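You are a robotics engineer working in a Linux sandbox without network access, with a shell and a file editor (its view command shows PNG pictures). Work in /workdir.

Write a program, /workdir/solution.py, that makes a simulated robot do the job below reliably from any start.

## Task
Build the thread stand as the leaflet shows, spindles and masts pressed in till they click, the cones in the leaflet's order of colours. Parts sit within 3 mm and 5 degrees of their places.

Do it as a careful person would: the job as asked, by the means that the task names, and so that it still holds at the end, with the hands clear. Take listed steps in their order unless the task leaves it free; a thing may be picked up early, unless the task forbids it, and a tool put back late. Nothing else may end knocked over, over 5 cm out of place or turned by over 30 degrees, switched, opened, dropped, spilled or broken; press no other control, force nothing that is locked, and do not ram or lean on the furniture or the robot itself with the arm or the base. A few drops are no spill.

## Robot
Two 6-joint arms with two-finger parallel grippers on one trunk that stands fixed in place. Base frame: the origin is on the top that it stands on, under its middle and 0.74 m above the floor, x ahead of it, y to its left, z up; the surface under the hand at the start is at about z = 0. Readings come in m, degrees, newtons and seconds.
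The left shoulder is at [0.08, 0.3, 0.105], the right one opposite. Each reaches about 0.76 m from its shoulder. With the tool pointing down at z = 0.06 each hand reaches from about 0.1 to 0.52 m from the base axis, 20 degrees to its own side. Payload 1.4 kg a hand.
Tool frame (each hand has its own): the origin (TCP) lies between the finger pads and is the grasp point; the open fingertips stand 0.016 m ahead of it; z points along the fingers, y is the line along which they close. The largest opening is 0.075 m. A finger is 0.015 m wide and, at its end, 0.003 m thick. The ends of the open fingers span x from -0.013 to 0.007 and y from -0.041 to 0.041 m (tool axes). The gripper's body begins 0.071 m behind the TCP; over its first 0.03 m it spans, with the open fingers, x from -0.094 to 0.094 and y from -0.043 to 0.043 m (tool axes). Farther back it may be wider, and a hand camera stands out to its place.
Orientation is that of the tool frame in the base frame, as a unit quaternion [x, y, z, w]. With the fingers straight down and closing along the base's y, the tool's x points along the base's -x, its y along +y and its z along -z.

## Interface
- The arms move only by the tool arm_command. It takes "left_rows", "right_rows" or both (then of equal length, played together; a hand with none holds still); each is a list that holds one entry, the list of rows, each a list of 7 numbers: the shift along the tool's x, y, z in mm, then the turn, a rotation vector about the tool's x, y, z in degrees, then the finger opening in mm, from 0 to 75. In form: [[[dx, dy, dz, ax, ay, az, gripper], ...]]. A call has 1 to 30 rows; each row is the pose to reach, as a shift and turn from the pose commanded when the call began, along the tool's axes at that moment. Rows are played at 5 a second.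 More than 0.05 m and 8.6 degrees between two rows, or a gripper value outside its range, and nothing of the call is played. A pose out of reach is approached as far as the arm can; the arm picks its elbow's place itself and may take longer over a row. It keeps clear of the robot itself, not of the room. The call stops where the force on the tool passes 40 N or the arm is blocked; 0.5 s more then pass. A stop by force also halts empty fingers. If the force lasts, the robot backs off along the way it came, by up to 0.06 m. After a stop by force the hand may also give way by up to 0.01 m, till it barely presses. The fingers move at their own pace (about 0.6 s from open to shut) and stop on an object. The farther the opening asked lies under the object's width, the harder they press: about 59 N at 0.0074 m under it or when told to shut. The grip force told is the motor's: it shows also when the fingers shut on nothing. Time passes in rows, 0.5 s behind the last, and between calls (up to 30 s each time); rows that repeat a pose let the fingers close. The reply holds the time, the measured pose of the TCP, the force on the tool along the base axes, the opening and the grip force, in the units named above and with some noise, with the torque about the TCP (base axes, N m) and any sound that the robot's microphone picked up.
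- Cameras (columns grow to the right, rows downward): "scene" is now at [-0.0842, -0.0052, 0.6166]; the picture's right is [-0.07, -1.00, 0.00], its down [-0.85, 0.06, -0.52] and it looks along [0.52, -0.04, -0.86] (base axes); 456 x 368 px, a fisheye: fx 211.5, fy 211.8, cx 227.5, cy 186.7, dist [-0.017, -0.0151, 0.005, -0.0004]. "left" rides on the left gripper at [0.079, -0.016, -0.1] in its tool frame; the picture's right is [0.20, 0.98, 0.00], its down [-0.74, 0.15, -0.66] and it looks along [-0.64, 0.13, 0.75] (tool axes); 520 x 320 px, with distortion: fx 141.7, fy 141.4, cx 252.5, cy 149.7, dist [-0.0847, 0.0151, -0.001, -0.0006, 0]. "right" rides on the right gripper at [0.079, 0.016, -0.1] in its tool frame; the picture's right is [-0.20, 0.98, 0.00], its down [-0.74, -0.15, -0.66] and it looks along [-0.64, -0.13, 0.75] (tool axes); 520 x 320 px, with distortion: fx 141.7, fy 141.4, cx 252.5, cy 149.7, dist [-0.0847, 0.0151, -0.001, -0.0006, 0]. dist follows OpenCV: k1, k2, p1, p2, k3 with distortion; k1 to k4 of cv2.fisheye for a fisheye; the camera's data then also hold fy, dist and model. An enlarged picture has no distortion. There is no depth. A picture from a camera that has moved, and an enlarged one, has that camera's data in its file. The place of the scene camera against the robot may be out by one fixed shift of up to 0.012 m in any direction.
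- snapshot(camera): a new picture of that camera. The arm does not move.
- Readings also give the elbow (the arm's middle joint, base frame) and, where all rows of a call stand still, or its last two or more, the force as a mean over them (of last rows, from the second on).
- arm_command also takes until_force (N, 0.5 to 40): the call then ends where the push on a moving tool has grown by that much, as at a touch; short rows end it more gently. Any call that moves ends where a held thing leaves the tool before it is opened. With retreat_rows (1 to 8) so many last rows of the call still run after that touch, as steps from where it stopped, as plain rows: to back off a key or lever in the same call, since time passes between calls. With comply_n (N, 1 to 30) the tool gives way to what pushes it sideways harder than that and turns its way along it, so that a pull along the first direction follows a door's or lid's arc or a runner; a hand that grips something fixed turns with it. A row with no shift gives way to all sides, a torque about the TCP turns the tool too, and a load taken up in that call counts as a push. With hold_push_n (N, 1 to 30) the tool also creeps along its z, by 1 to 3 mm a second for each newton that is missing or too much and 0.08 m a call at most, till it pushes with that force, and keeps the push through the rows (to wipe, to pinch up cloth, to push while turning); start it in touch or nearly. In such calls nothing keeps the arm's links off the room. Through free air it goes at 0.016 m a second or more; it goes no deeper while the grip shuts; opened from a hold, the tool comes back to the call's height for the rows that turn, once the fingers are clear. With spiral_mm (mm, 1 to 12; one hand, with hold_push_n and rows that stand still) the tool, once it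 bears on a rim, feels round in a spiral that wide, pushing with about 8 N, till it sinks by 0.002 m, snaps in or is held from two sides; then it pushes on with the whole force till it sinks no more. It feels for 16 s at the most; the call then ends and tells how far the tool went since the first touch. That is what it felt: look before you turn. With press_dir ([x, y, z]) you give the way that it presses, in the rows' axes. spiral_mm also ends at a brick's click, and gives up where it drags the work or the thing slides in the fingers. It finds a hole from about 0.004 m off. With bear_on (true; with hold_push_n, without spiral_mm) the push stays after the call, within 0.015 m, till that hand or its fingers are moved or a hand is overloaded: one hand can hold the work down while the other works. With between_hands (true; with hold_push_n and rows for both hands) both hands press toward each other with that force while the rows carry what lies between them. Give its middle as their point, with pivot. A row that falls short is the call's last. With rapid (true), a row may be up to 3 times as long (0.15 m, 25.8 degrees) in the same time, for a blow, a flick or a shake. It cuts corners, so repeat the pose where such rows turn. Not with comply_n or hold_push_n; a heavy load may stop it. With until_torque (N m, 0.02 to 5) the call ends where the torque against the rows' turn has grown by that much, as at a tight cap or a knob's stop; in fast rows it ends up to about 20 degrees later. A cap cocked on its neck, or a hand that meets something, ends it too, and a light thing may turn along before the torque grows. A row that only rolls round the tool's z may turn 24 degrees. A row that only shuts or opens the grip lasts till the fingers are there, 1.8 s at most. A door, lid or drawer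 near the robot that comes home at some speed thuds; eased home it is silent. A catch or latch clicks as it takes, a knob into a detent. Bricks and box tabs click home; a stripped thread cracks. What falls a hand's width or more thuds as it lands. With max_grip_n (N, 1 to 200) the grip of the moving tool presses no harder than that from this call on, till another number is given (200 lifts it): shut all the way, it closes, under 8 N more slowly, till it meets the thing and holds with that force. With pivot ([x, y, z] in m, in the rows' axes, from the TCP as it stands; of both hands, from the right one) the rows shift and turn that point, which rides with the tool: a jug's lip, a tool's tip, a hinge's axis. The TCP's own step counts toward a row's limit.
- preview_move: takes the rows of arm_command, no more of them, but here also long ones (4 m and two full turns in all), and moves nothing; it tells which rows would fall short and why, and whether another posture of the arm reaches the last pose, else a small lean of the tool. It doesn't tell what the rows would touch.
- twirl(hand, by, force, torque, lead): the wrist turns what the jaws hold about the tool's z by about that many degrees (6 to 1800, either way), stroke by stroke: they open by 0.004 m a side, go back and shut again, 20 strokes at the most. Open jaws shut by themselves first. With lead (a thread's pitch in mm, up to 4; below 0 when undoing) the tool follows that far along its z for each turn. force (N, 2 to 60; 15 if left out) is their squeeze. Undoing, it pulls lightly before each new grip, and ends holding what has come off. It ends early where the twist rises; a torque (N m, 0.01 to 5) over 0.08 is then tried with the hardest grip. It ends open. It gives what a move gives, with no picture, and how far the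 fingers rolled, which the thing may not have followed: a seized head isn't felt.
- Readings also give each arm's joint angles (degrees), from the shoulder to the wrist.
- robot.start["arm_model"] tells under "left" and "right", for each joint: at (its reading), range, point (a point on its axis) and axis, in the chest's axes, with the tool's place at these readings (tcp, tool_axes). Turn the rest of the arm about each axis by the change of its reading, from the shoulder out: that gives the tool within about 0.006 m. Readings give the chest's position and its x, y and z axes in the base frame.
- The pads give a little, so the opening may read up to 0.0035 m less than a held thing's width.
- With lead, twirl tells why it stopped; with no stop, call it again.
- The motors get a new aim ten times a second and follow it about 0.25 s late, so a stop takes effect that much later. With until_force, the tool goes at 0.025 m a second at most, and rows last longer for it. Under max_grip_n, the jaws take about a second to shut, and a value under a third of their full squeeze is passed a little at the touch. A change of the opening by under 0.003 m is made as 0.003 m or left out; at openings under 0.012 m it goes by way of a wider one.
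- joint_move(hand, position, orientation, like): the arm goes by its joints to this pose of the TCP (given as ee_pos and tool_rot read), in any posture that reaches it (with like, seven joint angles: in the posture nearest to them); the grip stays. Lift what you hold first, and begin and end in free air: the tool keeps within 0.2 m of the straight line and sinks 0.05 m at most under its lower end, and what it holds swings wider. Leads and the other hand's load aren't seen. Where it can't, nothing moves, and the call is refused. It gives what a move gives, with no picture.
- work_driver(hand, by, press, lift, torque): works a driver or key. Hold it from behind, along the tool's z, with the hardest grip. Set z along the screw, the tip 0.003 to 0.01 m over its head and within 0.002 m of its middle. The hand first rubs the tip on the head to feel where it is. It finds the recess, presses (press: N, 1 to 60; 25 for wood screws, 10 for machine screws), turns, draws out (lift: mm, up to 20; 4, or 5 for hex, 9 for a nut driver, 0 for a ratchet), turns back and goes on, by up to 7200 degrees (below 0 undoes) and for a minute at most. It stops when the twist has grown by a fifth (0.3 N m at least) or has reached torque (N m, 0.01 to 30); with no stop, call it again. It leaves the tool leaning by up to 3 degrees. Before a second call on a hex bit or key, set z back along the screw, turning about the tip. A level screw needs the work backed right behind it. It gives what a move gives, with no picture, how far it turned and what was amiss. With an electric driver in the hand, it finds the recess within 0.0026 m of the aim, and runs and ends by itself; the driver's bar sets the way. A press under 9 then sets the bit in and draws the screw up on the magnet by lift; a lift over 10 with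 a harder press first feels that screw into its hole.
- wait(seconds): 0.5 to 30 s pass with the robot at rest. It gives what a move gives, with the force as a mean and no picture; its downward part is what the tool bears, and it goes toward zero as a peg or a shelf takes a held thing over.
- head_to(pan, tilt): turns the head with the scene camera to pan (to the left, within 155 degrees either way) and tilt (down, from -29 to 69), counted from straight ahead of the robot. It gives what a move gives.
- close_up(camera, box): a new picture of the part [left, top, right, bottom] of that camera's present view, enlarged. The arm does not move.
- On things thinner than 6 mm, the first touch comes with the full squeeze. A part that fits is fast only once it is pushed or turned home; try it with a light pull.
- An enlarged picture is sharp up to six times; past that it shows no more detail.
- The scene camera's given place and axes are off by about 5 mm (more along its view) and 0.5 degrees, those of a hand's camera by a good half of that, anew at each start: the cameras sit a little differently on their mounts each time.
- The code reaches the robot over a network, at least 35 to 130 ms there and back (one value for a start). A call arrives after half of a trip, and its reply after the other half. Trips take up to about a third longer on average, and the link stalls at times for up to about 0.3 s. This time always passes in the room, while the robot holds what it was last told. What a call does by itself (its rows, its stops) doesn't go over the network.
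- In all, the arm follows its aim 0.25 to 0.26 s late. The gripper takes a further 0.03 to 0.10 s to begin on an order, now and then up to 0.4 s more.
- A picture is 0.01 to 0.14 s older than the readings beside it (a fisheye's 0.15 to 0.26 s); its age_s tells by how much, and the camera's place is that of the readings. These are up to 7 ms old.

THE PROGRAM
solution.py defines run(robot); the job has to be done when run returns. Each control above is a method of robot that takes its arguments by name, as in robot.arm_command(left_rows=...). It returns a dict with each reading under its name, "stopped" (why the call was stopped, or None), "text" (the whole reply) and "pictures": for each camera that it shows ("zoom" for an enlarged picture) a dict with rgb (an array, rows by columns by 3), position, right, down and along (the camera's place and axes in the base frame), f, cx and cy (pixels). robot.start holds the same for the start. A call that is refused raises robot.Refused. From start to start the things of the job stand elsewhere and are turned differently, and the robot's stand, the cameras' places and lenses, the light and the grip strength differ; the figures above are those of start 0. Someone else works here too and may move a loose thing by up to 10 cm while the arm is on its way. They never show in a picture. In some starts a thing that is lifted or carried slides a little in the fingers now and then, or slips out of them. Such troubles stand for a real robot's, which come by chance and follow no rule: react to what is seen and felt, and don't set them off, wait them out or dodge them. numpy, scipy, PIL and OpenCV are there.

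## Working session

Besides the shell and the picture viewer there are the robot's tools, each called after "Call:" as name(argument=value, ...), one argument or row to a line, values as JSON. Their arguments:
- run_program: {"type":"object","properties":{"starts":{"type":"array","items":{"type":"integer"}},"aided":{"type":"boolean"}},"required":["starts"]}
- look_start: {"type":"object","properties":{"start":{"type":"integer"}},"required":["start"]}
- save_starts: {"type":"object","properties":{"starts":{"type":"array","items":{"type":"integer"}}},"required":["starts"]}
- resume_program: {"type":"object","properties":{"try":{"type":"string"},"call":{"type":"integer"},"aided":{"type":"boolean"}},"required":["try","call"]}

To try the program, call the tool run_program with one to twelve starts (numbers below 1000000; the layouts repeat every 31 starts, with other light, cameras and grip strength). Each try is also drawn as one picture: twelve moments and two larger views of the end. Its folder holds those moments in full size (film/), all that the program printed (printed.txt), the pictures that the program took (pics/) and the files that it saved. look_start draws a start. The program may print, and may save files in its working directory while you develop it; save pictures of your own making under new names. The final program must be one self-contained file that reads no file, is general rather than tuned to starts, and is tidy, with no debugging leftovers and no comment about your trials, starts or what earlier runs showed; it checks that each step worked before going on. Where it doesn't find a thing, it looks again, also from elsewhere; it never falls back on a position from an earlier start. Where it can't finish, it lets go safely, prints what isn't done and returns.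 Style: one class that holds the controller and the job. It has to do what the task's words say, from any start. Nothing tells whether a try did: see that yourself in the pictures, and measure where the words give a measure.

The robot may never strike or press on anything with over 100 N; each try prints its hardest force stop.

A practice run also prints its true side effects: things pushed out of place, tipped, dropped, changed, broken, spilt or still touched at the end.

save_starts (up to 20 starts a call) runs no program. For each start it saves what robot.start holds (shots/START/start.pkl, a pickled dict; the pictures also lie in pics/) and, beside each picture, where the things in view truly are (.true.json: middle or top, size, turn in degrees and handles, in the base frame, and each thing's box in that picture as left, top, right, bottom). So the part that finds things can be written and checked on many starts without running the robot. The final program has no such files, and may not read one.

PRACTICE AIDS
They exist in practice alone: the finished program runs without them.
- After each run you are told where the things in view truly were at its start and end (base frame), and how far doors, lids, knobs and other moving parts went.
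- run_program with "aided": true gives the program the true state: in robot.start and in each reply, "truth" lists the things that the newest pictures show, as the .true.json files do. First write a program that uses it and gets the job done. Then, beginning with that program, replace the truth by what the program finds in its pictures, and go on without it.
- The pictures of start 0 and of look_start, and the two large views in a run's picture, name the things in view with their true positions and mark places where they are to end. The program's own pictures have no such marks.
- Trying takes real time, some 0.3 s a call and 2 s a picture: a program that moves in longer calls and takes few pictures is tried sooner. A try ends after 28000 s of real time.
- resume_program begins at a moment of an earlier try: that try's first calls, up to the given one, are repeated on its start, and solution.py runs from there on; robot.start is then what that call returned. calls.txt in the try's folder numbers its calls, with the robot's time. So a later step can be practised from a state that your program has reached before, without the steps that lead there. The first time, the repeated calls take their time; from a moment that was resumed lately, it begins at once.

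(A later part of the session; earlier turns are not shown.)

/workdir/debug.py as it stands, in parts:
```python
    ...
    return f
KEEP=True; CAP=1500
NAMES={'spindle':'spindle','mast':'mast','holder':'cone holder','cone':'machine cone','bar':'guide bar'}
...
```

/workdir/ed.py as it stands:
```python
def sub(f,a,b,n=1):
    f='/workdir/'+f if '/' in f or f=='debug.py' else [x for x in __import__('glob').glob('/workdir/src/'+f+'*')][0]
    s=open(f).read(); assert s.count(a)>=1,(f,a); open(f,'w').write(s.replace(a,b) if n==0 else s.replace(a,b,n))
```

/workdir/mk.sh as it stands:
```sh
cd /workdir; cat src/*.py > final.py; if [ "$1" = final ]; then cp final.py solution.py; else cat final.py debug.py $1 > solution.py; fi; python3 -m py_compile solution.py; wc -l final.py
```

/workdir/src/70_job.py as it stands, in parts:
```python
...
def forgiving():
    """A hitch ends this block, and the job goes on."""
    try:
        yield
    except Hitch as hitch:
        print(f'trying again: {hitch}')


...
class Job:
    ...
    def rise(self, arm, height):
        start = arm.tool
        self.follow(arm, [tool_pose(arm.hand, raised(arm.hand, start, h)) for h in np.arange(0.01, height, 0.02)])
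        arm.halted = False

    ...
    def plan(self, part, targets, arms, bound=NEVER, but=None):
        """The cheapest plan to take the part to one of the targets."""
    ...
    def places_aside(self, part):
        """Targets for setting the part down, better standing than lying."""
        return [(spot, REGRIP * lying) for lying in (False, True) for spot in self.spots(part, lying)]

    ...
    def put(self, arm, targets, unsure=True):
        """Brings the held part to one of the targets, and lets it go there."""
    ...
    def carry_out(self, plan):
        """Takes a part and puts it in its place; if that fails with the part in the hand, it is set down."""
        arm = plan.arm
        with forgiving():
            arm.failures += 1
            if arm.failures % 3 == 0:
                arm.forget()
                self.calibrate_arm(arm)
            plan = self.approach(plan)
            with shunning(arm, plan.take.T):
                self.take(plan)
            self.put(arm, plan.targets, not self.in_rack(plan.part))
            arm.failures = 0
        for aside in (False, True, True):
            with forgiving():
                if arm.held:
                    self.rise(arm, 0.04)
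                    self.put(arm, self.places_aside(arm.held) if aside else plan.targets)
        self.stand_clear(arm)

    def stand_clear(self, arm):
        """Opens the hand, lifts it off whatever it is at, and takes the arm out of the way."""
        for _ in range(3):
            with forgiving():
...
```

```bash
cd /workdir && python3 - <<'E'
from ed import sub
sub('70','''        for aside in (False, True, True):
            with forgiving():
                if arm.held:
                    self.rise(arm, 0.04)
                    self.put(arm, self.places_aside(arm.held) if aside else plan.targets)
        self.stand_clear(arm)

    def stand_clear(self, arm):
        """Opens the hand, lifts it off whatever it is at, and takes the arm out of the way."""
''','''        self.get_rid(arm, plan.targets)
        self.stand_clear(arm)

    def get_rid(self, arm, targets=None):
        """Puts what the hand still holds to one of the targets or, with none given, aside."""
        with forgiving():
            if arm.held:
                self.rise(arm, 0.04)
                self.put(arm, self.places_aside(arm.held) if targets is None else targets)

    def stand_clear(self, arm):
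        """Empties the hand, lifts it off whatever it is at, and takes the arm out of the way."""
        for _ in range(2):
            self.get_rid(arm)
''')
sub('70','''    """A hitch ends this block, and the job goes on."""
    try:
        yield
    except Hitch as hitch:''','''    """Whatever goes wrong ends this block, and the job goes on."""
    try:
        yield
    except Exception as hitch:''')
sub('debug.py','CAP=1500','CAP=2500')
E
grep -E "found holder|=== +holder|PRINT|fit holder" runs/026_start196/log.txt | awk '$1<500' | sed 's/\. / /g; s/\.\]/]/g; s/  */ /g' | cut -c1-190 | awk '!/fit holder/ || $1>440' | head -40; grep -n "forgiving" debug.py
```

```text
 24 found holder black [494.8 33.3 31 ] lean 3 match 0.53 seen 1.00 
 24 found holder black [46.1 -5.1 24.9] lean 2 match 0.52 seen 0.27 
 24 found holder black [491 -79 31.1] lean 5 match 0.50 seen 1.00 
 24 found holder black [ 480.9 -229.1 30.6] lean 5 match 0.49 seen 1.00 
 24 found holder black [ 451.2 -428.3 30.9] lean 0 match 0.38 seen 1.00 
 325 === holder black -> holder 1 1s cost 3.9 left [495 33 31] lean 3 grip 20/41 | take 0.0 p[489 36 46] hd -26 tilt 22 open 47 | put 3.2 p[378 10 71] hd -71 tilt 20
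 360 === holder black -> holder 2 3s cost 3.8 right [491 -79 31] lean 5 grip 15/33 | take 0.3 p[488 -83 39] hd 46 tilt 17 open 49 | put 3.4 p[378 -57 63] hd 79 tilt 15
 406 === holder black -> holder 3 3s cost 3.7 right [ 481 -229 31] lean 5 grip 15/33 | take 0.1 p[ 476 -231 38] hd 19 tilt 19 open 49 | put 3.6 p[ 378 -115 63] hd 79 tilt 15
 441 === holder black -> holder 4 3s cost 4.3 right [ 451 -428 31] lean 0 grip 15/41 | take 0.4 p[ 447 -428 47] hd -9 tilt 15 open 38 | put 3.3 p[ 377 -173 71] hd 79 tilt 15
 445 fit holder d [ 0.7 -0.5 -0.6] [-0.3 -0.4 -0 ] m 0.52 s 1.00 dr [-0.8 -0.2 -0.3] nv 2 c [ 451.7 -428.6 30.3] lean 0.2 
 454 fit holder d [-0.1 -1.8 0.9] [-0.7 -0.2 0.2] m 0.51 s 0.63 dr [-0.1 0.2 -0.1] nv 2 c [ 377.6 -173.3 159.3] lean 0.9 
 458 fit holder d [ 0.1 0.1 -0.1] [ 0.1 -0.1 -0 ] m 0.51 s 0.63 dr [-0.2 0.1 -0.1] nv 2 c [ 377.6 -173.2 159.2] lean 0.9 
 463 fit holder d [0.1 0.1 0 ] [ 0.5 -0.2 -0 ] m 0.52 s 0.62 dr [-0 0.1 -0 ] nv 2 c [ 377.2 -169.1 145.1] lean 0.8 
 473 PRINT looking again: there is no way to take a holder
 476 found holder black [ 577.4 -388.4 31.2] lean 5 match 0.51 seen 0.65 
 477 === holder black -> holder 5 1s cost 8.1 right [ 577 -388 31] lean 5 grip 30/32 | take 3.4 p[ 573 -393 38] hd 41 tilt 29 open 40 | put 3.7 p[ 372 -232 62] hd 49 tilt 30
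 482 fit holder d [-2.2 3.1 -0.3] [ 4 3.2 -0 ] m 0.47 s 0.84 dr [ 0.6 1.1 -0.5] nv 2 c [ 576.5 -387 31 ] lean 0.3 
 491 fit holder d [0.6 0.5 0.3] [ 2.7 -2.4 -0 ] m 0.62 s 0.60 dr [ 0.2 -0 0.1] nv 2 c [ 376.3 -230 157.3] lean 3.4 
 495 fit holder d [-0.1 0.1 0 ] [ 0.4 -0.5 -0 ] m 0.61 s 0.59 dr [0.1 0 0.1] nv 2 c [ 376.1 -230.1 157.4] lean 4.0 
```

```bash
cd /workdir && python3 - <<'E'
from ed import sub
sub('70',"printed = [t for t in self.fixtures if t.kind == 'leaflet']","fixed = [t for t in self.fixtures if t.kind in ('leaflet', 'robot')]")
sub('70',"area, printed + alike)","area, fixed + alike)")
sub('70',"found + printed) > 0.004","found + fixed) > 0.004")
E
grep -n printed src/*.py; awk 'length>120' src/*.py; sh mk.sh; python3 -c "import ast;ast.parse(open('solution.py').read())"; python3 -m pyflakes final.py 2>&1 | head
```

```text
2486 final.py
python3.13: No module named pyflakes
```

Call:
run_program(
  starts=[217,233,223,225,226,227,229,230,232,234,248,249],
)

```text
start 217: the program ran to its end; ended at 1749 s after 1418 calls; force stops 0; side effects: none; picture: runs/027_start217/film.png
truly, at the start (base frame, m): stand base middle [0.362, -0.108, 0.018], turned -90.0 degrees; cone holder middle [0.479, 0.061, 0.031], turned 14.0 degrees; machine cone middle [0.205, 0.073, 0.054], turned 69.0 degrees; cone holder middle [0.483, -0.034, 0.031], turned 0.0 degrees; machine cone middle [0.354, 0.225, 0.054], turned 32.0 degrees; cone holder middle [0.177, -0.208, 0.028], turned -135.0 degrees; machine cone middle [0.208, 0.205, 0.054], turned 154.0 degrees; cone holder middle [0.496, -0.106, 0.031], turned 115.0 degrees; machine cone middle [0.338, 0.127, 0.054], turned 150.0 degrees; cone holder middle [0.468, -0.217, 0.031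], turned -156.0 degrees; machine cone middle [0.461, 0.208, 0.054], turned 71.0 degrees; guide bar middle [0.285, -0.067, 0.017], turned -90.0 degrees; spindle middle [0.248, -0.358, 0.071], turned 0.0 degrees; spindle middle [0.29, -0.358, 0.071], turned 0.0 degrees; spindle middle [0.332, -0.358, 0.071], turned 0.0 degrees; mast middle [0.463, -0.356, 0.104], turned 1.0 degrees
truly, at the end (base frame, m): stand base middle [0.362, -0.108, 0.018], turned -90.0 degrees; cone holder middle [0.372, -0.165, 0.055], turned -3.0 degrees; machine cone middle [0.371, 0.007, 0.082], turned 69.0 degrees; cone holder middle [0.372, -0.05, 0.055], turned 17.0 degrees; machine cone middle [0.372, -0.051, 0.082], turned -21.0 degrees; cone holder middle [0.372, -0.224, 0.055], turned -113.0 degrees; machine cone middle [0.37, -0.108, 0.082], turned 134.0 degrees; cone holder middle [0.371, 0.008, 0.055], turned 146.0 degrees; machine cone middle [0.371, -0.166, 0.082], turned 160.0 degrees; cone holder middle [0.371, -0.108, 0.055], turned -119.0 degrees; machine cone middle [0.372, -0.224, 0.082], turned 71.0 degrees; guide bar middle [0.371, -0.107, 0.17], turned 90.0 degrees; mast middle [0.371, 0.047, 0.098], turned 60.0 degrees; mast middle [0.372, -0.263, 0.098], turned 42.0 degrees; pink banded cone middle [0.065, 0.605, 0.048], turned 0.0 degrees; orange banded cone middle [0.065, 0.527, 0.048], turned 70.0 degrees
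the stand is built

start 233: the program ran to its end; ended at 1157 s after 922 calls; force stops 0; side effects: none; picture: runs/027_start233/film.png
truly, at the start (base frame, m): stand base middle [0.344, -0.114, 0.018], turned -91.0 degrees; cone holder middle [0.433, 0.249, 0.029], turned 111.0 degrees; machine cone middle [0.189, 0.202, 0.054], turned -110.0 degrees; cone holder middle [0.466, -0.042, 0.031], turned -1.0 degrees; machine cone middle [0.342, 0.303, 0.019], turned 178.0 degrees; cone holder middle [0.465, -0.115, 0.031], turned -1.0 degrees; machine cone middle [0.109, 0.105, 0.019], turned -104.0 degrees; cone holder middle [0.458, -0.232, 0.031], turned 167.0 degrees; machine cone middle [0.321, 0.132, 0.054], turned 140.0 degrees; cone holder middle [0.556, -0.375, 0.031], turned 33.0 degrees; machine cone middle [0.471, 0.138, 0.054], turned -84.0 degrees; guide bar middle [0.23, -0.113, 0.024], turned -91.0 degrees; spindle middle [0.227, -0.363, 0.071], turned -1.0 degrees; spindle middle [0.269, -0.364, 0.071], turned -1.0 degrees; spindle middle [0.311, -0.364, 0.071], turned -1.0 degrees; mast middle [0.437, -0.365, 0.104], turned -1.0 degrees
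truly, at the end (base frame, m): stand base middle [0.344, -0.114, 0.018], turned -91.0 degrees; cone holder middle [0.352, -0.172, 0.055], turned 36.0 degrees; machine cone middle [0.354, 0.002, 0.082], turned -110.0 degrees; cone holder middle [0.354, -0.056, 0.055], turned 12.0 degrees; machine cone middle [0.354, -0.056, 0.082], turned 83.0 degrees; cone holder middle [0.354, -0.115, 0.055], turned 29.0 degrees; machine cone middle [0.353, -0.114, 0.082], turned 66.0 degrees; cone holder middle [0.354, 0.001, 0.055], turned -152.0 degrees; machine cone middle [0.353, -0.172, 0.082], turned 128.0 degrees; cone holder middle [0.353, -0.231, 0.055], turned 32.0 degrees; machine cone middle [0.353, -0.231, 0.082], turned -74.0 degrees; guide bar middle [0.353, -0.115, 0.17], turned -90.0 degrees; mast middle [0.354, 0.04, 0.098], turned 30.0 degrees; mast middle [0.352, -0.269, 0.098], turned 50.0 degrees; pink banded cone middle [0.065, 0.605, 0.048], turned 0.0 degrees; orange banded cone middle [0.065, 0.527, 0.048], turned 70.0 degrees
the stand is built

start 223: the program ran to its end; ended at 1184 s after 1038 calls; force stops 0; side effects: none; picture: runs/027_start223/film.png
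truly, at the start (base frame, m): stand base middle [0.358, -0.1, 0.018], turned -90.0 degrees; cone holder middle [0.483, 0.213, 0.031], turned -133.0 degrees; machine cone middle [0.494, 0.088, 0.054], turned -1.0 degrees; cone holder middle [0.461, -0.037, 0.031], turned 141.0 degrees; machine cone middle [0.255, 0.33, 0.019], turned 2.0 degrees; cone holder middle [0.467, -0.175, 0.031], turned 47.0 degrees; machine cone middle [0.295, 0.159, 0.054], turned 76.0 degrees; cone holder middle [0.574, -0.41, 0.031], turned 121.0 degrees; machine cone middle [0.113, 0.088, 0.019], turned 101.0 degrees; cone holder middle [0.479, -0.271, 0.031], turned 85.0 degrees; machine cone middle [0.41, 0.149, 0.054], turned 11.0 degrees; guide bar middle [0.185, -0.121, 0.012], turned -76.0 degrees; spindle middle [0.244, -0.35, 0.071], turned 0.0 degrees; spindle middle [0.286, -0.35, 0.071], turned 0.0 degrees; spindle middle [0.328, -0.35, 0.071], turned 0.0 degrees; spindle middle [0.37, -0.35, 0.071], turned 0.0 degrees
truly, at the end (base frame, m): stand base middle [0.358, -0.1, 0.018], turned -90.0 degrees; cone holder middle [0.367, -0.216, 0.055], turned 167.0 degrees; machine cone middle [0.367, 0.015, 0.082], turned -40.0 degrees; cone holder middle [0.368, -0.101, 0.055], turned 142.0 degrees; machine cone middle [0.369, -0.041, 0.082], turned 145.0 degrees; cone holder middle [0.367, 0.016, 0.055], turned 67.0 degrees; machine cone middle [0.369, -0.101, 0.082], turned 76.0 degrees; cone holder middle [0.367, -0.158, 0.055], turned -178.0 degrees; machine cone middle [0.367, -0.159, 0.082], turned 87.0 degrees; cone holder middle [0.368, -0.042, 0.055], turned 165.0 degrees; machine cone middle [0.368, -0.217, 0.082], turned 1.0 degrees; guide bar middle [0.367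, -0.101, 0.17], turned -90.0 degrees; mast middle [0.368, 0.055, 0.098], turned 60.0 degrees; mast middle [0.368, -0.255, 0.098], turned 50.0 degrees; pink banded cone middle [0.065, 0.605, 0.048], turned 0.0 degrees; orange banded cone middle [0.065, 0.527, 0.048], turned 70.0 degrees
the stand is built

start 225: the program ran to its end; ended at 1117 s after 875 calls; force stops 0; side effects: none; picture: runs/027_start225/film.png
truly, at the start (base frame, m): stand base middle [0.345, -0.103, 0.018], turned -89.0 degrees; cone holder middle [0.485, -0.164, 0.031], turned -10.0 degrees; machine cone middle [0.42, 0.14, 0.054], turned 129.0 degrees; cone holder middle [0.455, -0.07, 0.031], turned -33.0 degrees; machine cone middle [0.311, 0.325, 0.019], turned 170.0 degrees; cone holder middle [0.439, 0.23, 0.031], turned 23.0 degrees; machine cone middle [0.237, 0.13, 0.054], turned 101.0 degrees; cone holder middle [0.17, -0.242, 0.029], turned -27.0 degrees; machine cone middle [0.324, 0.15, 0.054], turned -16.0 degrees; cone holder middle [0.476, -0.268, 0.031], turned 151.0 degrees; machine cone middle [0.193, 0.218, 0.054], turned 76.0 degrees; guide bar middle [0.231, -0.105, 0.024], turned -89.0 degrees; spindle middle [0.235, -0.355, 0.071], turned 1.0 degrees; spindle middle [0.277, -0.355, 0.071], turned 1.0 degrees; spindle middle [0.319, -0.354, 0.071], turned 1.0 degrees; mast middle [0.445, -0.351, 0.104], turned 1.0 degrees
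truly, at the end (base frame, m): stand base middle [0.345, -0.103, 0.018], turned -89.0 degrees; cone holder middle [0.354, -0.045, 0.055], turned 17.0 degrees; machine cone middle [0.352, 0.012, 0.082], turned 89.0 degrees; cone holder middle [0.355, -0.161, 0.055], turned 8.0 degrees; machine cone middle [0.353, -0.046, 0.082], turned 65.0 degrees; cone holder middle [0.352, 0.013, 0.055], turned -47.0 degrees; machine cone middle [0.354, -0.104, 0.082], turned 93.0 degrees; cone holder middle [0.356, -0.219, 0.055], turned 35.0 degrees; machine cone middle [0.355, -0.162, 0.082], turned -4.0 degrees; cone holder middle [0.354, -0.103, 0.055], turned -128.0 degrees; machine cone middle [0.356, -0.219, 0.082], turned 58.0 degrees; guide bar middle [0.353, -0.104, 0.17], turned -89.0 degrees; mast middle [0.351, 0.052, 0.098], turned 42.0 degrees; mast middle [0.356, -0.258, 0.098], turned 51.0 degrees; pink banded cone middle [0.065, 0.605, 0.048], turned 0.0 degrees; orange banded cone middle [0.065, 0.527, 0.048], turned 70.0 degrees
the stand is built

start 226: the program ran to its end; ended at 1126 s after 863 calls; force stops 0; side effects: none; picture: runs/027_start226/film.png
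truly, at the start (base frame, m): stand base middle [0.351, -0.117, 0.018], turned -88.0 degrees; cone holder middle [0.447, 0.029, 0.031], turned 148.0 degrees; machine cone middle [0.432, 0.215, 0.054], turned 32.0 degrees; cone holder middle [0.47, -0.04, 0.031], turned 2.0 degrees; machine cone middle [0.181, 0.083, 0.054], turned 135.0 degrees; cone holder middle [0.473, -0.113, 0.031], turned 2.0 degrees; machine cone middle [0.445, 0.127, 0.054], turned -82.0 degrees; cone holder middle [0.476, -0.186, 0.031], turned 2.0 degrees; machine cone middle [0.21, 0.299, 0.019], turned -179.0 degrees; cone holder middle [0.587, -0.407, 0.031], turned -110.0 degrees; machine cone middle [0.356, 0.195, 0.054], turned -158.0 degrees; guide bar middle [0.248, -0.148, 0.024], turned -92.0 degrees; spindle middle [0.246, -0.372, 0.071], turned 2.0 degrees; spindle middle [0.288, -0.37, 0.071], turned 2.0 degrees; spindle middle [0.33, -0.368, 0.071], turned 2.0 degrees; spindle middle [0.372, -0.367, 0.071], turned 2.0 degrees
truly, at the end (base frame, m): stand base middle [0.351, -0.117, 0.018], turned -88.0 degrees; cone holder middle [0.362, -0.175, 0.055], turned 148.0 degrees; machine cone middle [0.358, 0.0, 0.082], turned -27.0 degrees; cone holder middle [0.357, -0.001, 0.055], turned 7.0 degrees; machine cone middle [0.358, -0.059, 0.082], turned 127.0 degrees; cone holder middle [0.359, -0.06, 0.055], turned 15.0 degrees; machine cone middle [0.359, -0.117, 0.082], turned -60.0 degrees; cone holder middle [0.36, -0.117, 0.055], turned 24.0 degrees; machine cone middle [0.362, -0.176, 0.082], turned 77.0 degrees; cone holder middle [0.365, -0.233, 0.055], turned -108.0 degrees; machine cone middle [0.364, -0.232, 0.082], turned -176.0 degrees; guide bar middle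 [0.36, -0.117, 0.171], turned -88.0 degrees; mast middle [0.355, 0.038, 0.098], turned 43.0 degrees; mast middle [0.367, -0.272, 0.099], turned 43.0 degrees; pink banded cone middle [0.065, 0.605, 0.048], turned 0.0 degrees; orange banded cone middle [0.065, 0.527, 0.048], turned 70.0 degrees
the stand is built

start 227: the program ran to its end; ended at 1099 s after 968 calls; force stops 0; side effects: none; picture: runs/027_start227/film.png
truly, at the start (base frame, m): stand base middle [0.358, -0.1, 0.018], turned -90.0 degrees; cone holder middle [0.48, 0.046, 0.031], turned 0.0 degrees; machine cone middle [0.128, 0.161, 0.019], turned 90.0 degrees; cone holder middle [0.47, -0.216, 0.031], turned 34.0 degrees; machine cone middle [0.423, 0.222, 0.054], turned -117.0 degrees; cone holder middle [0.478, -0.066, 0.031], turned -17.0 degrees; machine cone middle [0.226, 0.132, 0.054], turned 166.0 degrees; cone holder middle [0.445, -0.416, 0.031], turned 179.0 degrees; machine cone middle [0.335, 0.135, 0.054], turned 150.0 degrees; cone holder middle [0.57, -0.373, 0.031], turned 95.0 degrees; machine cone middle [0.501, 0.166, 0.054], turned -113.0 degrees; guide bar middle [0.245, -0.1, 0.024], turned -90.0 degrees; spindle middle [0.244, -0.35, 0.071], turned 0.0 degrees; spindle middle [0.286, -0.35, 0.071], turned 0.0 degrees; spindle middle [0.328, -0.35, 0.071], turned 0.0 degrees; spindle middle [0.37, -0.35, 0.071], turned 0.0 degrees
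truly, at the end (base frame, m): stand base middle [0.358, -0.1, 0.018], turned -90.0 degrees; cone holder middle [0.369, 0.016, 0.055], turned -46.0 degrees; machine cone middle [0.368, 0.016, 0.082], turned -153.0 degrees; cone holder middle [0.368, -0.042, 0.055], turned 85.0 degrees; machine cone middle [0.368, -0.042, 0.082], turned -167.0 degrees; cone holder middle [0.368, -0.1, 0.055], turned 10.0 degrees; machine cone middle [0.368, -0.101, 0.082], turned 176.0 degrees; cone holder middle [0.367, -0.158, 0.055], turned -34.0 degrees; machine cone middle [0.367, -0.159, 0.082], turned 150.0 degrees; cone holder middle [0.368, -0.216, 0.055], turned 112.0 degrees; machine cone middle [0.367, -0.215, 0.082], turned -93.0 degrees; guide bar middle [0.367, -0.1, 0.17], turned -90.0 degrees; mast middle [0.367, 0.054, 0.098], turned 53.0 degrees; mast middle [0.368, -0.256, 0.098], turned 50.0 degrees; pink banded cone middle [0.065, 0.605, 0.048], turned 0.0 degrees; orange banded cone middle [0.065, 0.527, 0.048], turned 70.0 degrees
the stand is built

start 229: the program ran to its end; ended at 1083 s after 930 calls; force stops 0; side effects: none; picture: runs/027_start229/film.png
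truly, at the start (base frame, m): stand base middle [0.358, -0.15, 0.018], turned -90.0 degrees; cone holder middle [0.485, 0.034, 0.031], turned 145.0 degrees; machine cone middle [0.263, 0.173, 0.054], turned 127.0 degrees; cone holder middle [0.48, -0.077, 0.031], turned 0.0 degrees; machine cone middle [0.35, 0.198, 0.054], turned -129.0 degrees; cone holder middle [0.467, -0.153, 0.031], turned -14.0 degrees; machine cone middle [0.255, 0.085, 0.054], turned 100.0 degrees; cone holder middle [0.578, -0.406, 0.031], turned 87.0 degrees; machine cone middle [0.413, 0.12, 0.054], turned -82.0 degrees; cone holder middle [0.464, -0.317, 0.031], turned -112.0 degrees; machine cone middle [0.492, 0.16, 0.054], turned -163.0 degrees; guide bar middle [0.185, -0.099, 0.011], turned 96.0 degrees; spindle middle [0.244, -0.4, 0.071], turned 0.0 degrees; spindle middle [0.286, -0.4, 0.071], turned 0.0 degrees; mast middle [0.454, -0.4, 0.104], turned 0.0 degrees; mast middle [0.496, -0.4, 0.104], turned 0.0 degrees
truly, at the end (base frame, m): stand base middle [0.359, -0.15, 0.018], turned -90.0 degrees; cone holder middle [0.367, -0.034, 0.055], turned 96.0 degrees; machine cone middle [0.367, -0.034, 0.082], turned 128.0 degrees; cone holder middle [0.368, -0.15, 0.055], turned 9.0 degrees; machine cone middle [0.369, -0.093, 0.082], turned 171.0 degrees; cone holder middle [0.369, -0.092, 0.055], turned 8.0 degrees; machine cone middle [0.368, -0.15, 0.082], turned 100.0 degrees; cone holder middle [0.368, -0.266, 0.055], turned 68.0 degrees; machine cone middle [0.366, -0.208, 0.082], turned -72.0 degrees; cone holder middle [0.367, -0.208, 0.055], turned -42.0 degrees; machine cone middle [0.367, -0.266, 0.082], turned -162.0 degrees; guide bar middle [0.367, -0.15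, 0.17], turned 90.0 degrees; mast middle [0.368, 0.005, 0.098], turned 41.0 degrees; mast middle [0.368, -0.305, 0.098], turned 40.0 degrees; pink banded cone middle [0.065, 0.555, 0.048], turned 0.0 degrees; orange banded cone middle [0.065, 0.477, 0.048], turned 70.0 degrees
the stand is built

start 230: the program ran to its end; ended at 955 s after 922 calls; force stops 0; side effects: none; picture: runs/027_start230/film.png
truly, at the start (base frame, m): stand base middle [0.351, -0.106, 0.018], turned -89.0 degrees; cone holder middle [0.471, 0.041, 0.031], turned 1.0 degrees; machine cone middle [0.351, 0.312, 0.019], turned -163.0 degrees; cone holder middle [0.279, 0.143, 0.031], turned 99.0 degrees; machine cone middle [0.233, 0.214, 0.054], turned 125.0 degrees; cone holder middle [0.491, -0.03, 0.031], turned 6.0 degrees; machine cone middle [0.185, 0.067, 0.054], turned 75.0 degrees; cone holder middle [0.462, -0.113, 0.031], turned 93.0 degrees; machine cone middle [0.475, 0.176, 0.054], turned 152.0 degrees; cone holder middle [0.386, -0.432, 0.031], turned 114.0 degrees; machine cone middle [0.347, 0.116, 0.054], turned 66.0 degrees; guide bar middle [0.237, -0.108, 0.024], turned -89.0 degrees; spindle middle [0.239, -0.358, 0.071], turned 1.0 degrees; spindle middle [0.281, -0.357, 0.071], turned 1.0 degrees; spindle middle [0.323, -0.357, 0.071], turned 1.0 degrees; spindle middle [0.365, -0.356, 0.071], turned 1.0 degrees
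truly, at the end (base frame, m): stand base middle [0.351, -0.106, 0.018], turned -89.0 degrees; cone holder middle [0.36, -0.049, 0.055], turned -57.0 degrees; machine cone middle [0.358, 0.01, 0.082], turned -52.0 degrees; cone holder middle [0.359, 0.01, 0.055], turned 40.0 degrees; machine cone middle [0.36, -0.05, 0.082], turned 126.0 degrees; cone holder middle [0.36, -0.107, 0.055], turned 37.0 degrees; machine cone middle [0.361, -0.108, 0.082], turned 65.0 degrees; cone holder middle [0.361, -0.164, 0.055], turned 105.0 degrees; machine cone middle [0.362, -0.164, 0.082], turned 106.0 degrees; cone holder middle [0.361, -0.223, 0.055], turned -145.0 degrees; machine cone middle [0.361, -0.224, 0.082], turned 76.0 degrees; guide bar middle [0.358, -0.106, 0.171], turned -90.0 degrees; mast middle [0.358, 0.048, 0.099], turned 52.0 degrees; mast middle [0.361, -0.262, 0.099], turned 56.0 degrees; pink banded cone middle [0.065, 0.605, 0.048], turned 0.0 degrees; orange banded cone middle [0.065, 0.527, 0.048], turned 70.0 degrees
the stand is built

start 232: the program ran to its end; ended at 1100 s after 1020 calls; force stops 0; side effects: none; picture: runs/027_start232/film.png
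truly, at the start (base frame, m): stand base middle [0.349, -0.11, 0.018], turned -92.0 degrees; cone holder middle [0.476, 0.031, 0.031], turned -2.0 degrees; machine cone middle [0.45, 0.215, 0.054], turned -180.0 degrees; cone holder middle [0.473, -0.042, 0.031], turned -2.0 degrees; machine cone middle [0.279, 0.312, 0.019], turned -12.0 degrees; cone holder middle [0.471, -0.254, 0.031], turned -80.0 degrees; machine cone middle [0.207, 0.201, 0.054], turned -147.0 degrees; cone holder middle [0.443, -0.105, 0.031], turned -92.0 degrees; machine cone middle [0.364, 0.104, 0.054], turned -19.0 degrees; cone holder middle [0.358, -0.451, 0.031], turned 53.0 degrees; machine cone middle [0.485, 0.102, 0.054], turned -41.0 degrees; guide bar middle [0.236, -0.106, 0.024], turned -92.0 degrees; spindle middle [0.225, -0.355, 0.071], turned -2.0 degrees; spindle middle [0.267, -0.357, 0.071], turned -2.0 degrees; spindle middle [0.309, -0.359, 0.071], turned -2.0 degrees; spindle middle [0.351, -0.36, 0.071], turned -2.0 degrees
truly, at the end (base frame, m): stand base middle [0.349, -0.11, 0.018], turned -92.0 degrees; cone holder middle [0.362, 0.006, 0.055], turned -13.0 degrees; machine cone middle [0.362, 0.006, 0.082], turned 116.0 degrees; cone holder middle [0.357, -0.169, 0.055], turned 11.0 degrees; machine cone middle [0.361, -0.052, 0.082], turned -103.0 degrees; cone holder middle [0.361, -0.053, 0.055], turned -12.0 degrees; machine cone middle [0.359, -0.111, 0.082], turned -158.0 degrees; cone holder middle [0.358, -0.111, 0.055], turned -33.0 degrees; machine cone middle [0.357, -0.168, 0.082], turned -11.0 degrees; cone holder middle [0.354, -0.226, 0.055], turned 151.0 degrees; machine cone middle [0.354, -0.226, 0.082], turned -13.0 degrees; guide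 bar middle [0.358, -0.112, 0.17], turned -92.0 degrees; mast middle [0.365, 0.044, 0.098], turned 38.0 degrees; mast middle [0.352, -0.266, 0.098], turned 48.0 degrees; pink banded cone middle [0.065, 0.605, 0.048], turned 0.0 degrees; orange banded cone middle [0.065, 0.527, 0.048], turned 70.0 degrees
the stand is built

start 234: the simulator could not run this start; take another

start 248: the program ran to its end; ended at 954 s after 806 calls; force stops 0; side effects: none; picture: runs/027_start248/film.png
truly, at the start (base frame, m): stand base middle [0.362, -0.108, 0.018], turned -90.0 degrees; cone holder middle [0.479, 0.061, 0.031], turned 14.0 degrees; machine cone middle [0.205, 0.073, 0.054], turned 69.0 degrees; cone holder middle [0.483, -0.034, 0.031], turned 0.0 degrees; machine cone middle [0.354, 0.225, 0.054], turned 32.0 degrees; cone holder middle [0.177, -0.208, 0.028], turned -135.0 degrees; machine cone middle [0.208, 0.205, 0.054], turned 154.0 degrees; cone holder middle [0.496, -0.106, 0.031], turned 115.0 degrees; machine cone middle [0.338, 0.127, 0.054], turned 150.0 degrees; cone holder middle [0.468, -0.217, 0.031], turned -156.0 degrees; machine cone middle [0.461, 0.208, 0.054], turned 71.0 degrees; guide bar middle [0.285, -0.067, 0.017], turned -90.0 degrees; spindle middle [0.248, -0.358, 0.071], turned 0.0 degrees; spindle middle [0.29, -0.358, 0.071], turned 0.0 degrees; spindle middle [0.332, -0.358, 0.071], turned 0.0 degrees; mast middle [0.458, -0.358, 0.104], turned 0.0 degrees
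truly, at the end (base frame, m): stand base middle [0.362, -0.108, 0.018], turned -90.0 degrees; cone holder middle [0.371, 0.008, 0.055], turned -36.0 degrees; machine cone middle [0.37, 0.009, 0.082], turned 69.0 degrees; cone holder middle [0.371, -0.05, 0.055], turned 1.0 degrees; machine cone middle [0.371, -0.049, 0.082], turned -20.0 degrees; cone holder middle [0.371, -0.224, 0.055], turned -113.0 degrees; machine cone middle [0.37, -0.108, 0.082], turned 145.0 degrees; cone holder middle [0.371, -0.108, 0.055], turned 147.0 degrees; machine cone middle [0.371, -0.166, 0.082], turned 151.0 degrees; cone holder middle [0.371, -0.166, 0.055], turned -119.0 degrees; machine cone middle [0.37, -0.224, 0.082], turned 72.0 degrees; guide bar middle [0.371, -0.109, 0.17], turned 90.0 degrees; mast middle [0.371, 0.046, 0.098], turned 50.0 degrees; mast middle [0.372, -0.264, 0.098], turned 50.0 degrees; pink banded cone middle [0.065, 0.605, 0.048], turned 0.0 degrees; orange banded cone middle [0.065, 0.527, 0.048], turned 70.0 degrees
the stand is built

start 249: the program ran to its end; ended at 1150 s after 897 calls; force stops 0; side effects: none; picture: runs/027_start249/film.png
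truly, at the start (base frame, m): stand base middle [0.359, -0.103, 0.018], turned -90.0 degrees; cone holder middle [0.178, -0.055, 0.029], turned -167.0 degrees; machine cone middle [0.461, -0.018, 0.054], turned -134.0 degrees; cone holder middle [0.522, 0.152, 0.031], turned 133.0 degrees; machine cone middle [0.463, 0.229, 0.054], turned 151.0 degrees; cone holder middle [0.48, -0.103, 0.031], turned 0.0 degrees; machine cone middle [0.121, 0.082, 0.019], turned -100.0 degrees; cone holder middle [0.53, -0.423, 0.031], turned 108.0 degrees; machine cone middle [0.233, 0.231, 0.054], turned -10.0 degrees; cone holder middle [0.365, -0.429, 0.031], turned -158.0 degrees; machine cone middle [0.38, 0.176, 0.054], turned 114.0 degrees; guide bar middle [0.245, -0.103, 0.024], turned -90.0 degrees; spindle middle [0.244, -0.353, 0.071], turned 0.0 degrees; spindle middle [0.286, -0.353, 0.071], turned 0.0 degrees; spindle middle [0.328, -0.353, 0.071], turned 0.0 degrees; spindle middle [0.37, -0.353, 0.071], turned 0.0 degrees
truly, at the end (base frame, m): stand base middle [0.359, -0.103, 0.018], turned -90.0 degrees; cone holder middle [0.368, -0.161, 0.055], turned -167.0 degrees; machine cone middle [0.368, 0.014, 0.082], turned -164.0 degrees; cone holder middle [0.368, 0.013, 0.055], turned 42.0 degrees; machine cone middle [0.368, -0.045, 0.082], turned 88.0 degrees; cone holder middle [0.368, -0.046, 0.055], turned 30.0 degrees; machine cone middle [0.367, -0.103, 0.082], turned 81.0 degrees; cone holder middle [0.367, -0.219, 0.055], turned 133.0 degrees; machine cone middle [0.367, -0.161, 0.082], turned -30.0 degrees; cone holder middle [0.368, -0.103, 0.055], turned -59.0 degrees; machine cone middle [0.368, -0.219, 0.082], turned 103.0 degrees; guide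 bar middle [0.368, -0.103, 0.17], turned -90.0 degrees; mast middle [0.369, 0.052, 0.098], turned 52.0 degrees; mast middle [0.367, -0.258, 0.098], turned 50.0 degrees; pink banded cone middle [0.065, 0.605, 0.048], turned 0.0 degrees; orange banded cone middle [0.065, 0.527, 0.048], turned 70.0 degrees
the stand is built
```

```bash
cd /workdir; cp -r src src_v12; for d in runs/027_start*; do echo $d; grep PRINT $d/log.txt 2>/dev/null | cut -c1-130 | grep -v "is built"; done; grep -E "===" runs/027_start217/log.txt | sed 's/\. / /g; s/\.\]/]/g; s/  */ /g' | cut -c1-190
```

```text
runs/027_start217
 324 PRINT trying again: a holder is not where it was
 544 PRINT trying again: the fingers did not close on the holder
 637 PRINT trying again: a cone is not where it was
 660 PRINT trying again: a cone is not where it was
 827 PRINT trying again: a cone is not where it was
 865 PRINT trying again: a cone is not where it was
 917 PRINT trying again: the fingers did not close on the cone
1030 PRINT trying again: a cone does not keep still
1051 PRINT trying again: a cone is not where it was
1090 PRINT looking again: there is no way to take a cone
runs/027_start223
runs/027_start225
runs/027_start226
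 299 PRINT trying again: a holder is not where it was
runs/027_start227
runs/027_start229
 845 PRINT trying again: the bar cannot be put down in this grip
 846 PRINT trying again: the bar cannot be put down in this grip
runs/027_start230
runs/027_start232
runs/027_start233
 501 PRINT trying again: the right arm stopped: stopped in row 5 (right hand): the held thing left the tool; the commanded pose is
runs/027_start248
runs/027_start249
 500 PRINT trying again: the left arm stopped: stopped in row 5 (left hand): the held thing left the tool; the commanded pose is n
 59 === spindle steel -> spindle 1 0s cost 2.0 right [ 239 -350 71] lean 1 grip 20/82 | take 0.9 p[ 239 -350 102] hd -60 tilt 19 open 30 | put 0.3 p[365 15 96] hd 80 tilt 20
 101 === spindle steel -> spindle 2 0s cost 0.8 right [ 281 -350 71] lean 0 grip 15/82 | take 0.0 p[ 281 -350 102] hd 0 tilt 15 open 30 | put 0.2 p[365 -43 96] hd 70 tilt 15
 157 === spindle steel -> spindle 3 0s cost 0.8 right [ 323 -351 70] lean 0 grip 15/82 | take 0.0 p[ 323 -351 102] hd 1 tilt 15 open 30 | put 0.2 p[ 364 -101 96] hd 60 tilt 15
 206 === spindle steel -> spindle 4 0s cost 1.0 right [ 365 -351 71] lean 0 grip 20/66 | take 0.0 p[ 365 -351 86] hd 1 tilt 20 open 30 | put 0.7 p[ 364 -159 80] hd 40 tilt 20
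 261 === spindle steel -> spindle 5 1s cost 2.8 right [ 408 -351 71] lean 1 grip 50/79 | take 0.0 p[ 393 -349 100] hd -10 tilt 49 open 30 | put 0.8 p[ 352 -227 93] hd 40 tilt 50
 319 === holder black -> holder 1 4s cost 4.1 left [475 67 30] lean 4 grip 20/41 | take 0.1 p[471 71 46] hd -43 tilt 22 open 47 | put 3.2 p[363 20 71] hd -70 tilt 20
 377 === holder black -> holder 1 4s cost 3.7 right [ 490 -101 31] lean 5 grip 20/33 | take 0.1 p[ 486 -105 38] hd 41 tilt 23 open 49 | put 3.3 p[364 10 63] hd 80 tilt 20
 415 === holder black -> holder 2 4s cost 3.8 right [479 -28 31] lean 2 grip 20/33 | take 0.2 p[476 -33 39] hd 55 tilt 21 open 49 | put 3.4 p[364 -48 63] hd 80 tilt 20
 450 === holder black -> holder 3 4s cost 3.7 right [ 461 -211 31] lean 5 grip 15/33 | take 0.1 p[ 457 -213 39] hd 27 tilt 18 open 49 | put 3.5 p[ 363 -105 63] hd 80 tilt 15
 493 === holder black -> holder 4 4s cost 5.5 right [476 67 29] lean 3 grip 30/40 | take 0.5 p[473 61 44] hd 66 tilt 32 open 47 | put 3.5 p[ 362 -165 70] hd 70 tilt 30
 535 === holder black -> holder 5 3s cost 8.9 left [ 170 -201 26] lean 10 grip 55/44 | take 1.5 p[ 171 -193 45] hd -113 tilt 50 open 45 | put 4.3 p[ 362 -207 74] hd -80 tilt 55
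 552 === holder black -> a free place 17s cost 8.6 right [ 168 -199 26] lean 10 grip 15/34 | take 0.2 p[ 167 -199 35] hd -178 tilt 5 open 49 | put 7.3 p[145 -59 34] hd -160 tilt 15
 578 === holder black -> holder 5 1s cost 4.0 right [145 -62 26] lean 0 grip 10/34 | take 0.0 p[143 -65 34] hd 68 tilt 10 open 49 | put 4.0 p[ 363 -220 64] hd 80 tilt 10
 619 === cone red -> cone 1 0s cost 1.3 left [198 81 54] lean 0 grip 25/65 | take 0.0 p[196 85 72] hd -59 tilt 25 open 61 | put 0.7 p[363 20 100] hd -70 tilt 25
 656 === cone yellow -> cone 2 2s cost 1.8 left [348 232 54] lean 0 grip 30/65 | take 0.0 p[344 234 71] hd -21 tilt 30 open 61 | put 0.8 p[363 -38 100] hd -70 tilt 30
 686 === cone blue -> cone 3 2s cost 1.6 right [202 213 53] lean 0 grip 30/65 | take 0.0 p[201 208 71] hd 80 tilt 30 open 61 | put 0.6 p[ 362 -105 100] hd 60 tilt 30
 732 === cone white -> cone 4 2s cost 1.5 right [332 134 54] lean 1 grip 25/65 | take 0.1 p[330 130 72] hd 59 tilt 25 open 61 | put 0.9 p[ 362 -163 100] hd 70 tilt 25
 779 === cone green -> cone 5 2s cost 3.6 right [456 215 54] lean 1 grip 55/62 | take 0.0 p[451 210 69] hd 50 tilt 56 open 61 | put 1.0 p[ 359 -222 97] hd 50 tilt 55
 823 === cone yellow -> cone 2 2s cost 1.8 left [352 234 49] lean 1 grip 30/65 | take 0.0 p[347 235 67] hd -12 tilt 30 open 61 | put 0.8 p[363 -38 100] hd -70 tilt 30
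 847 === cone yellow -> cone 2 2s cost 6.8 left [342 275 19] lean 95 grip 65/61 | take 3.0 p[341 261 25] hd 88 tilt 30 open 61 | put 1.1 p[363 -35 96] hd -80 tilt 65
 904 === cone yellow -> cone 2 2s cost 1.9 left [340 224 54] lean 0 grip 30/65 | take 0.0 p[335 226 71] hd -20 tilt 30 open 61 | put 0.8 p[363 -38 100] hd -70 tilt 30
 958 === cone yellow -> cone 2 2s cost 1.9 left [341 227 54] lean 0 grip 30/65 | take 0.1 p[336 229 72] hd -30 tilt 30 open 61 | put 0.8 p[363 -38 100] hd -70 tilt 30
1013 === cone red -> a free place 24s cost 13.7 left [180 113 20] lean 95 grip 100/61 | take 0.4 p[174 125 26] hd 118 tilt 5 open 61 | put 8.9 p[325 213 31] hd 90 tilt 5
1046 === cone red -> a free place 21s cost 14.0 right [180 114 20] lean 94 grip 100/57 | take 0.6 p[175 122 26] hd 118 tilt 6 open 61 | put 9.9 p[151 -53 25] hd 45 tilt 5
1094 === cone red -> cone 1 0s cost 1.3 right [198 81 54] lean 0 grip 25/65 | take 0.0 p[197 76 72] hd 70 tilt 25 open 61 | put 0.7 p[363 11 100] hd 70 tilt 25
1127 === mast steel -> mast 1 0s cost 2.9 right [ 449 -347 104] lean 3 grip 25/115 | take 0.0 p[ 449 -345 135] hd -16 tilt 25 open 35 | put 2.4 p[365 54 129] hd 50 tilt 25
1211 === mast steel -> mast 2 0s cost 1.6 right [ 491 -351 104] lean 0 grip 25/135 | take 0.0 p[ 491 -351 155] hd 0 tilt 25 open 35 | put 0.5 p[ 364 -256 149] hd 40 tilt 25
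1277 === bar navy -> the guide bar 6s cost 13.7 right [276 -61 22] lean 93 grip 90/6 | take 4.0 p[ 275 -119 32] hd -4 tilt 3 open 21 | put 4.1 p[355 -42 170] hd -0 tilt 90
```

```bash
cd /workdir && ls && awk 'length>120' src/*.py | head && wc -l src/*.py && cat mk.sh && cat show.sh
```

```text
__pycache__
a.txt
b.txt
d1.py
d2.py
d3.py
debug.py
dev.py
e1.py
e2.py
ed.py
exp.py
final.py
g1.py
g2.py
main.py
mk.sh
mont.py
pics
prof.out
ps_a.txt
ps_b.txt
psim.py
r1.pkl
r2.pkl
rep.py
rep2.py
replay.py
runs
shots
show.sh
solution.py
src
src_v1
src_v10
src_v11
src_v12
src_v2
src_v3
src_v4
src_v5
src_v6
src_v7
src_v8
src_v9
start0
t.py
t10.py
t11.py
t12.py
t13.py
t14.py
t15.py
t16.py
t17.py
t18.py
t19.py
t2.py
t20.py
t21.py
t22.py
t23.py
t24.py
t25.py
t26.py
t27.py
t28.py
t29.py
t3.py
t30.py
t31.py
t32.py
t33.py
t34.py
t35.py
t36.py
t37.py
t38.py
t39.py
t4.py
t40.py
t41.py
t42.py
t43.py
t44.py
t45.py
t46.py
t47.pkl
t47.py
t47b.py
t48.py
t49.py
t5.py
t50.py
t51.py
t52.py
t53.pkl
t53.py
t54.py
t55.py
t56.py
t57.pkl
t57.py
t58.py
t59.py
t6.py
t60.py
t61.py
t62.py
t63.py
t64.py
t65.py
t66.pkl
t66.py
t67.py
t68.py
t69.py
t7.py
t70.py
t71.py
t72.py
t8.py
t9.py
v1.py
v2.py
view
x_drop.py
x_ins.py
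x_mast.py
x_mast2.py
x_prev.py
x_rods.py
x_skip.py
x_smoke.py
   174 src/10_kin.py
    87 src/20_view.py
   182 src/30_base.py
   175 src/35_arm.py
   150 src/40_shapes.py
   164 src/50_fit.py
   341 src/55_find.py
   234 src/60_plan.py
   979 src/70_job.py
  2486 total
cd /workdir; cat src/*.py > final.py; if [ "$1" = final ]; then cp final.py solution.py; else cat final.py debug.py $1 > solution.py; fi; python3 -m py_compile solution.py; wc -l final.py
# show.sh RUN START FROM TO [grep-v pattern]
awk -v a=$3 -v b=$4 '$1+0>=a && $1+0<=b' runs/$1_start$2/log.txt | grep -Ev "${5:-zzzz}" | sed 's/\. / /g; s/\.\]/]/g; s/  */ /g' | cut -c1-${6:-135}
```

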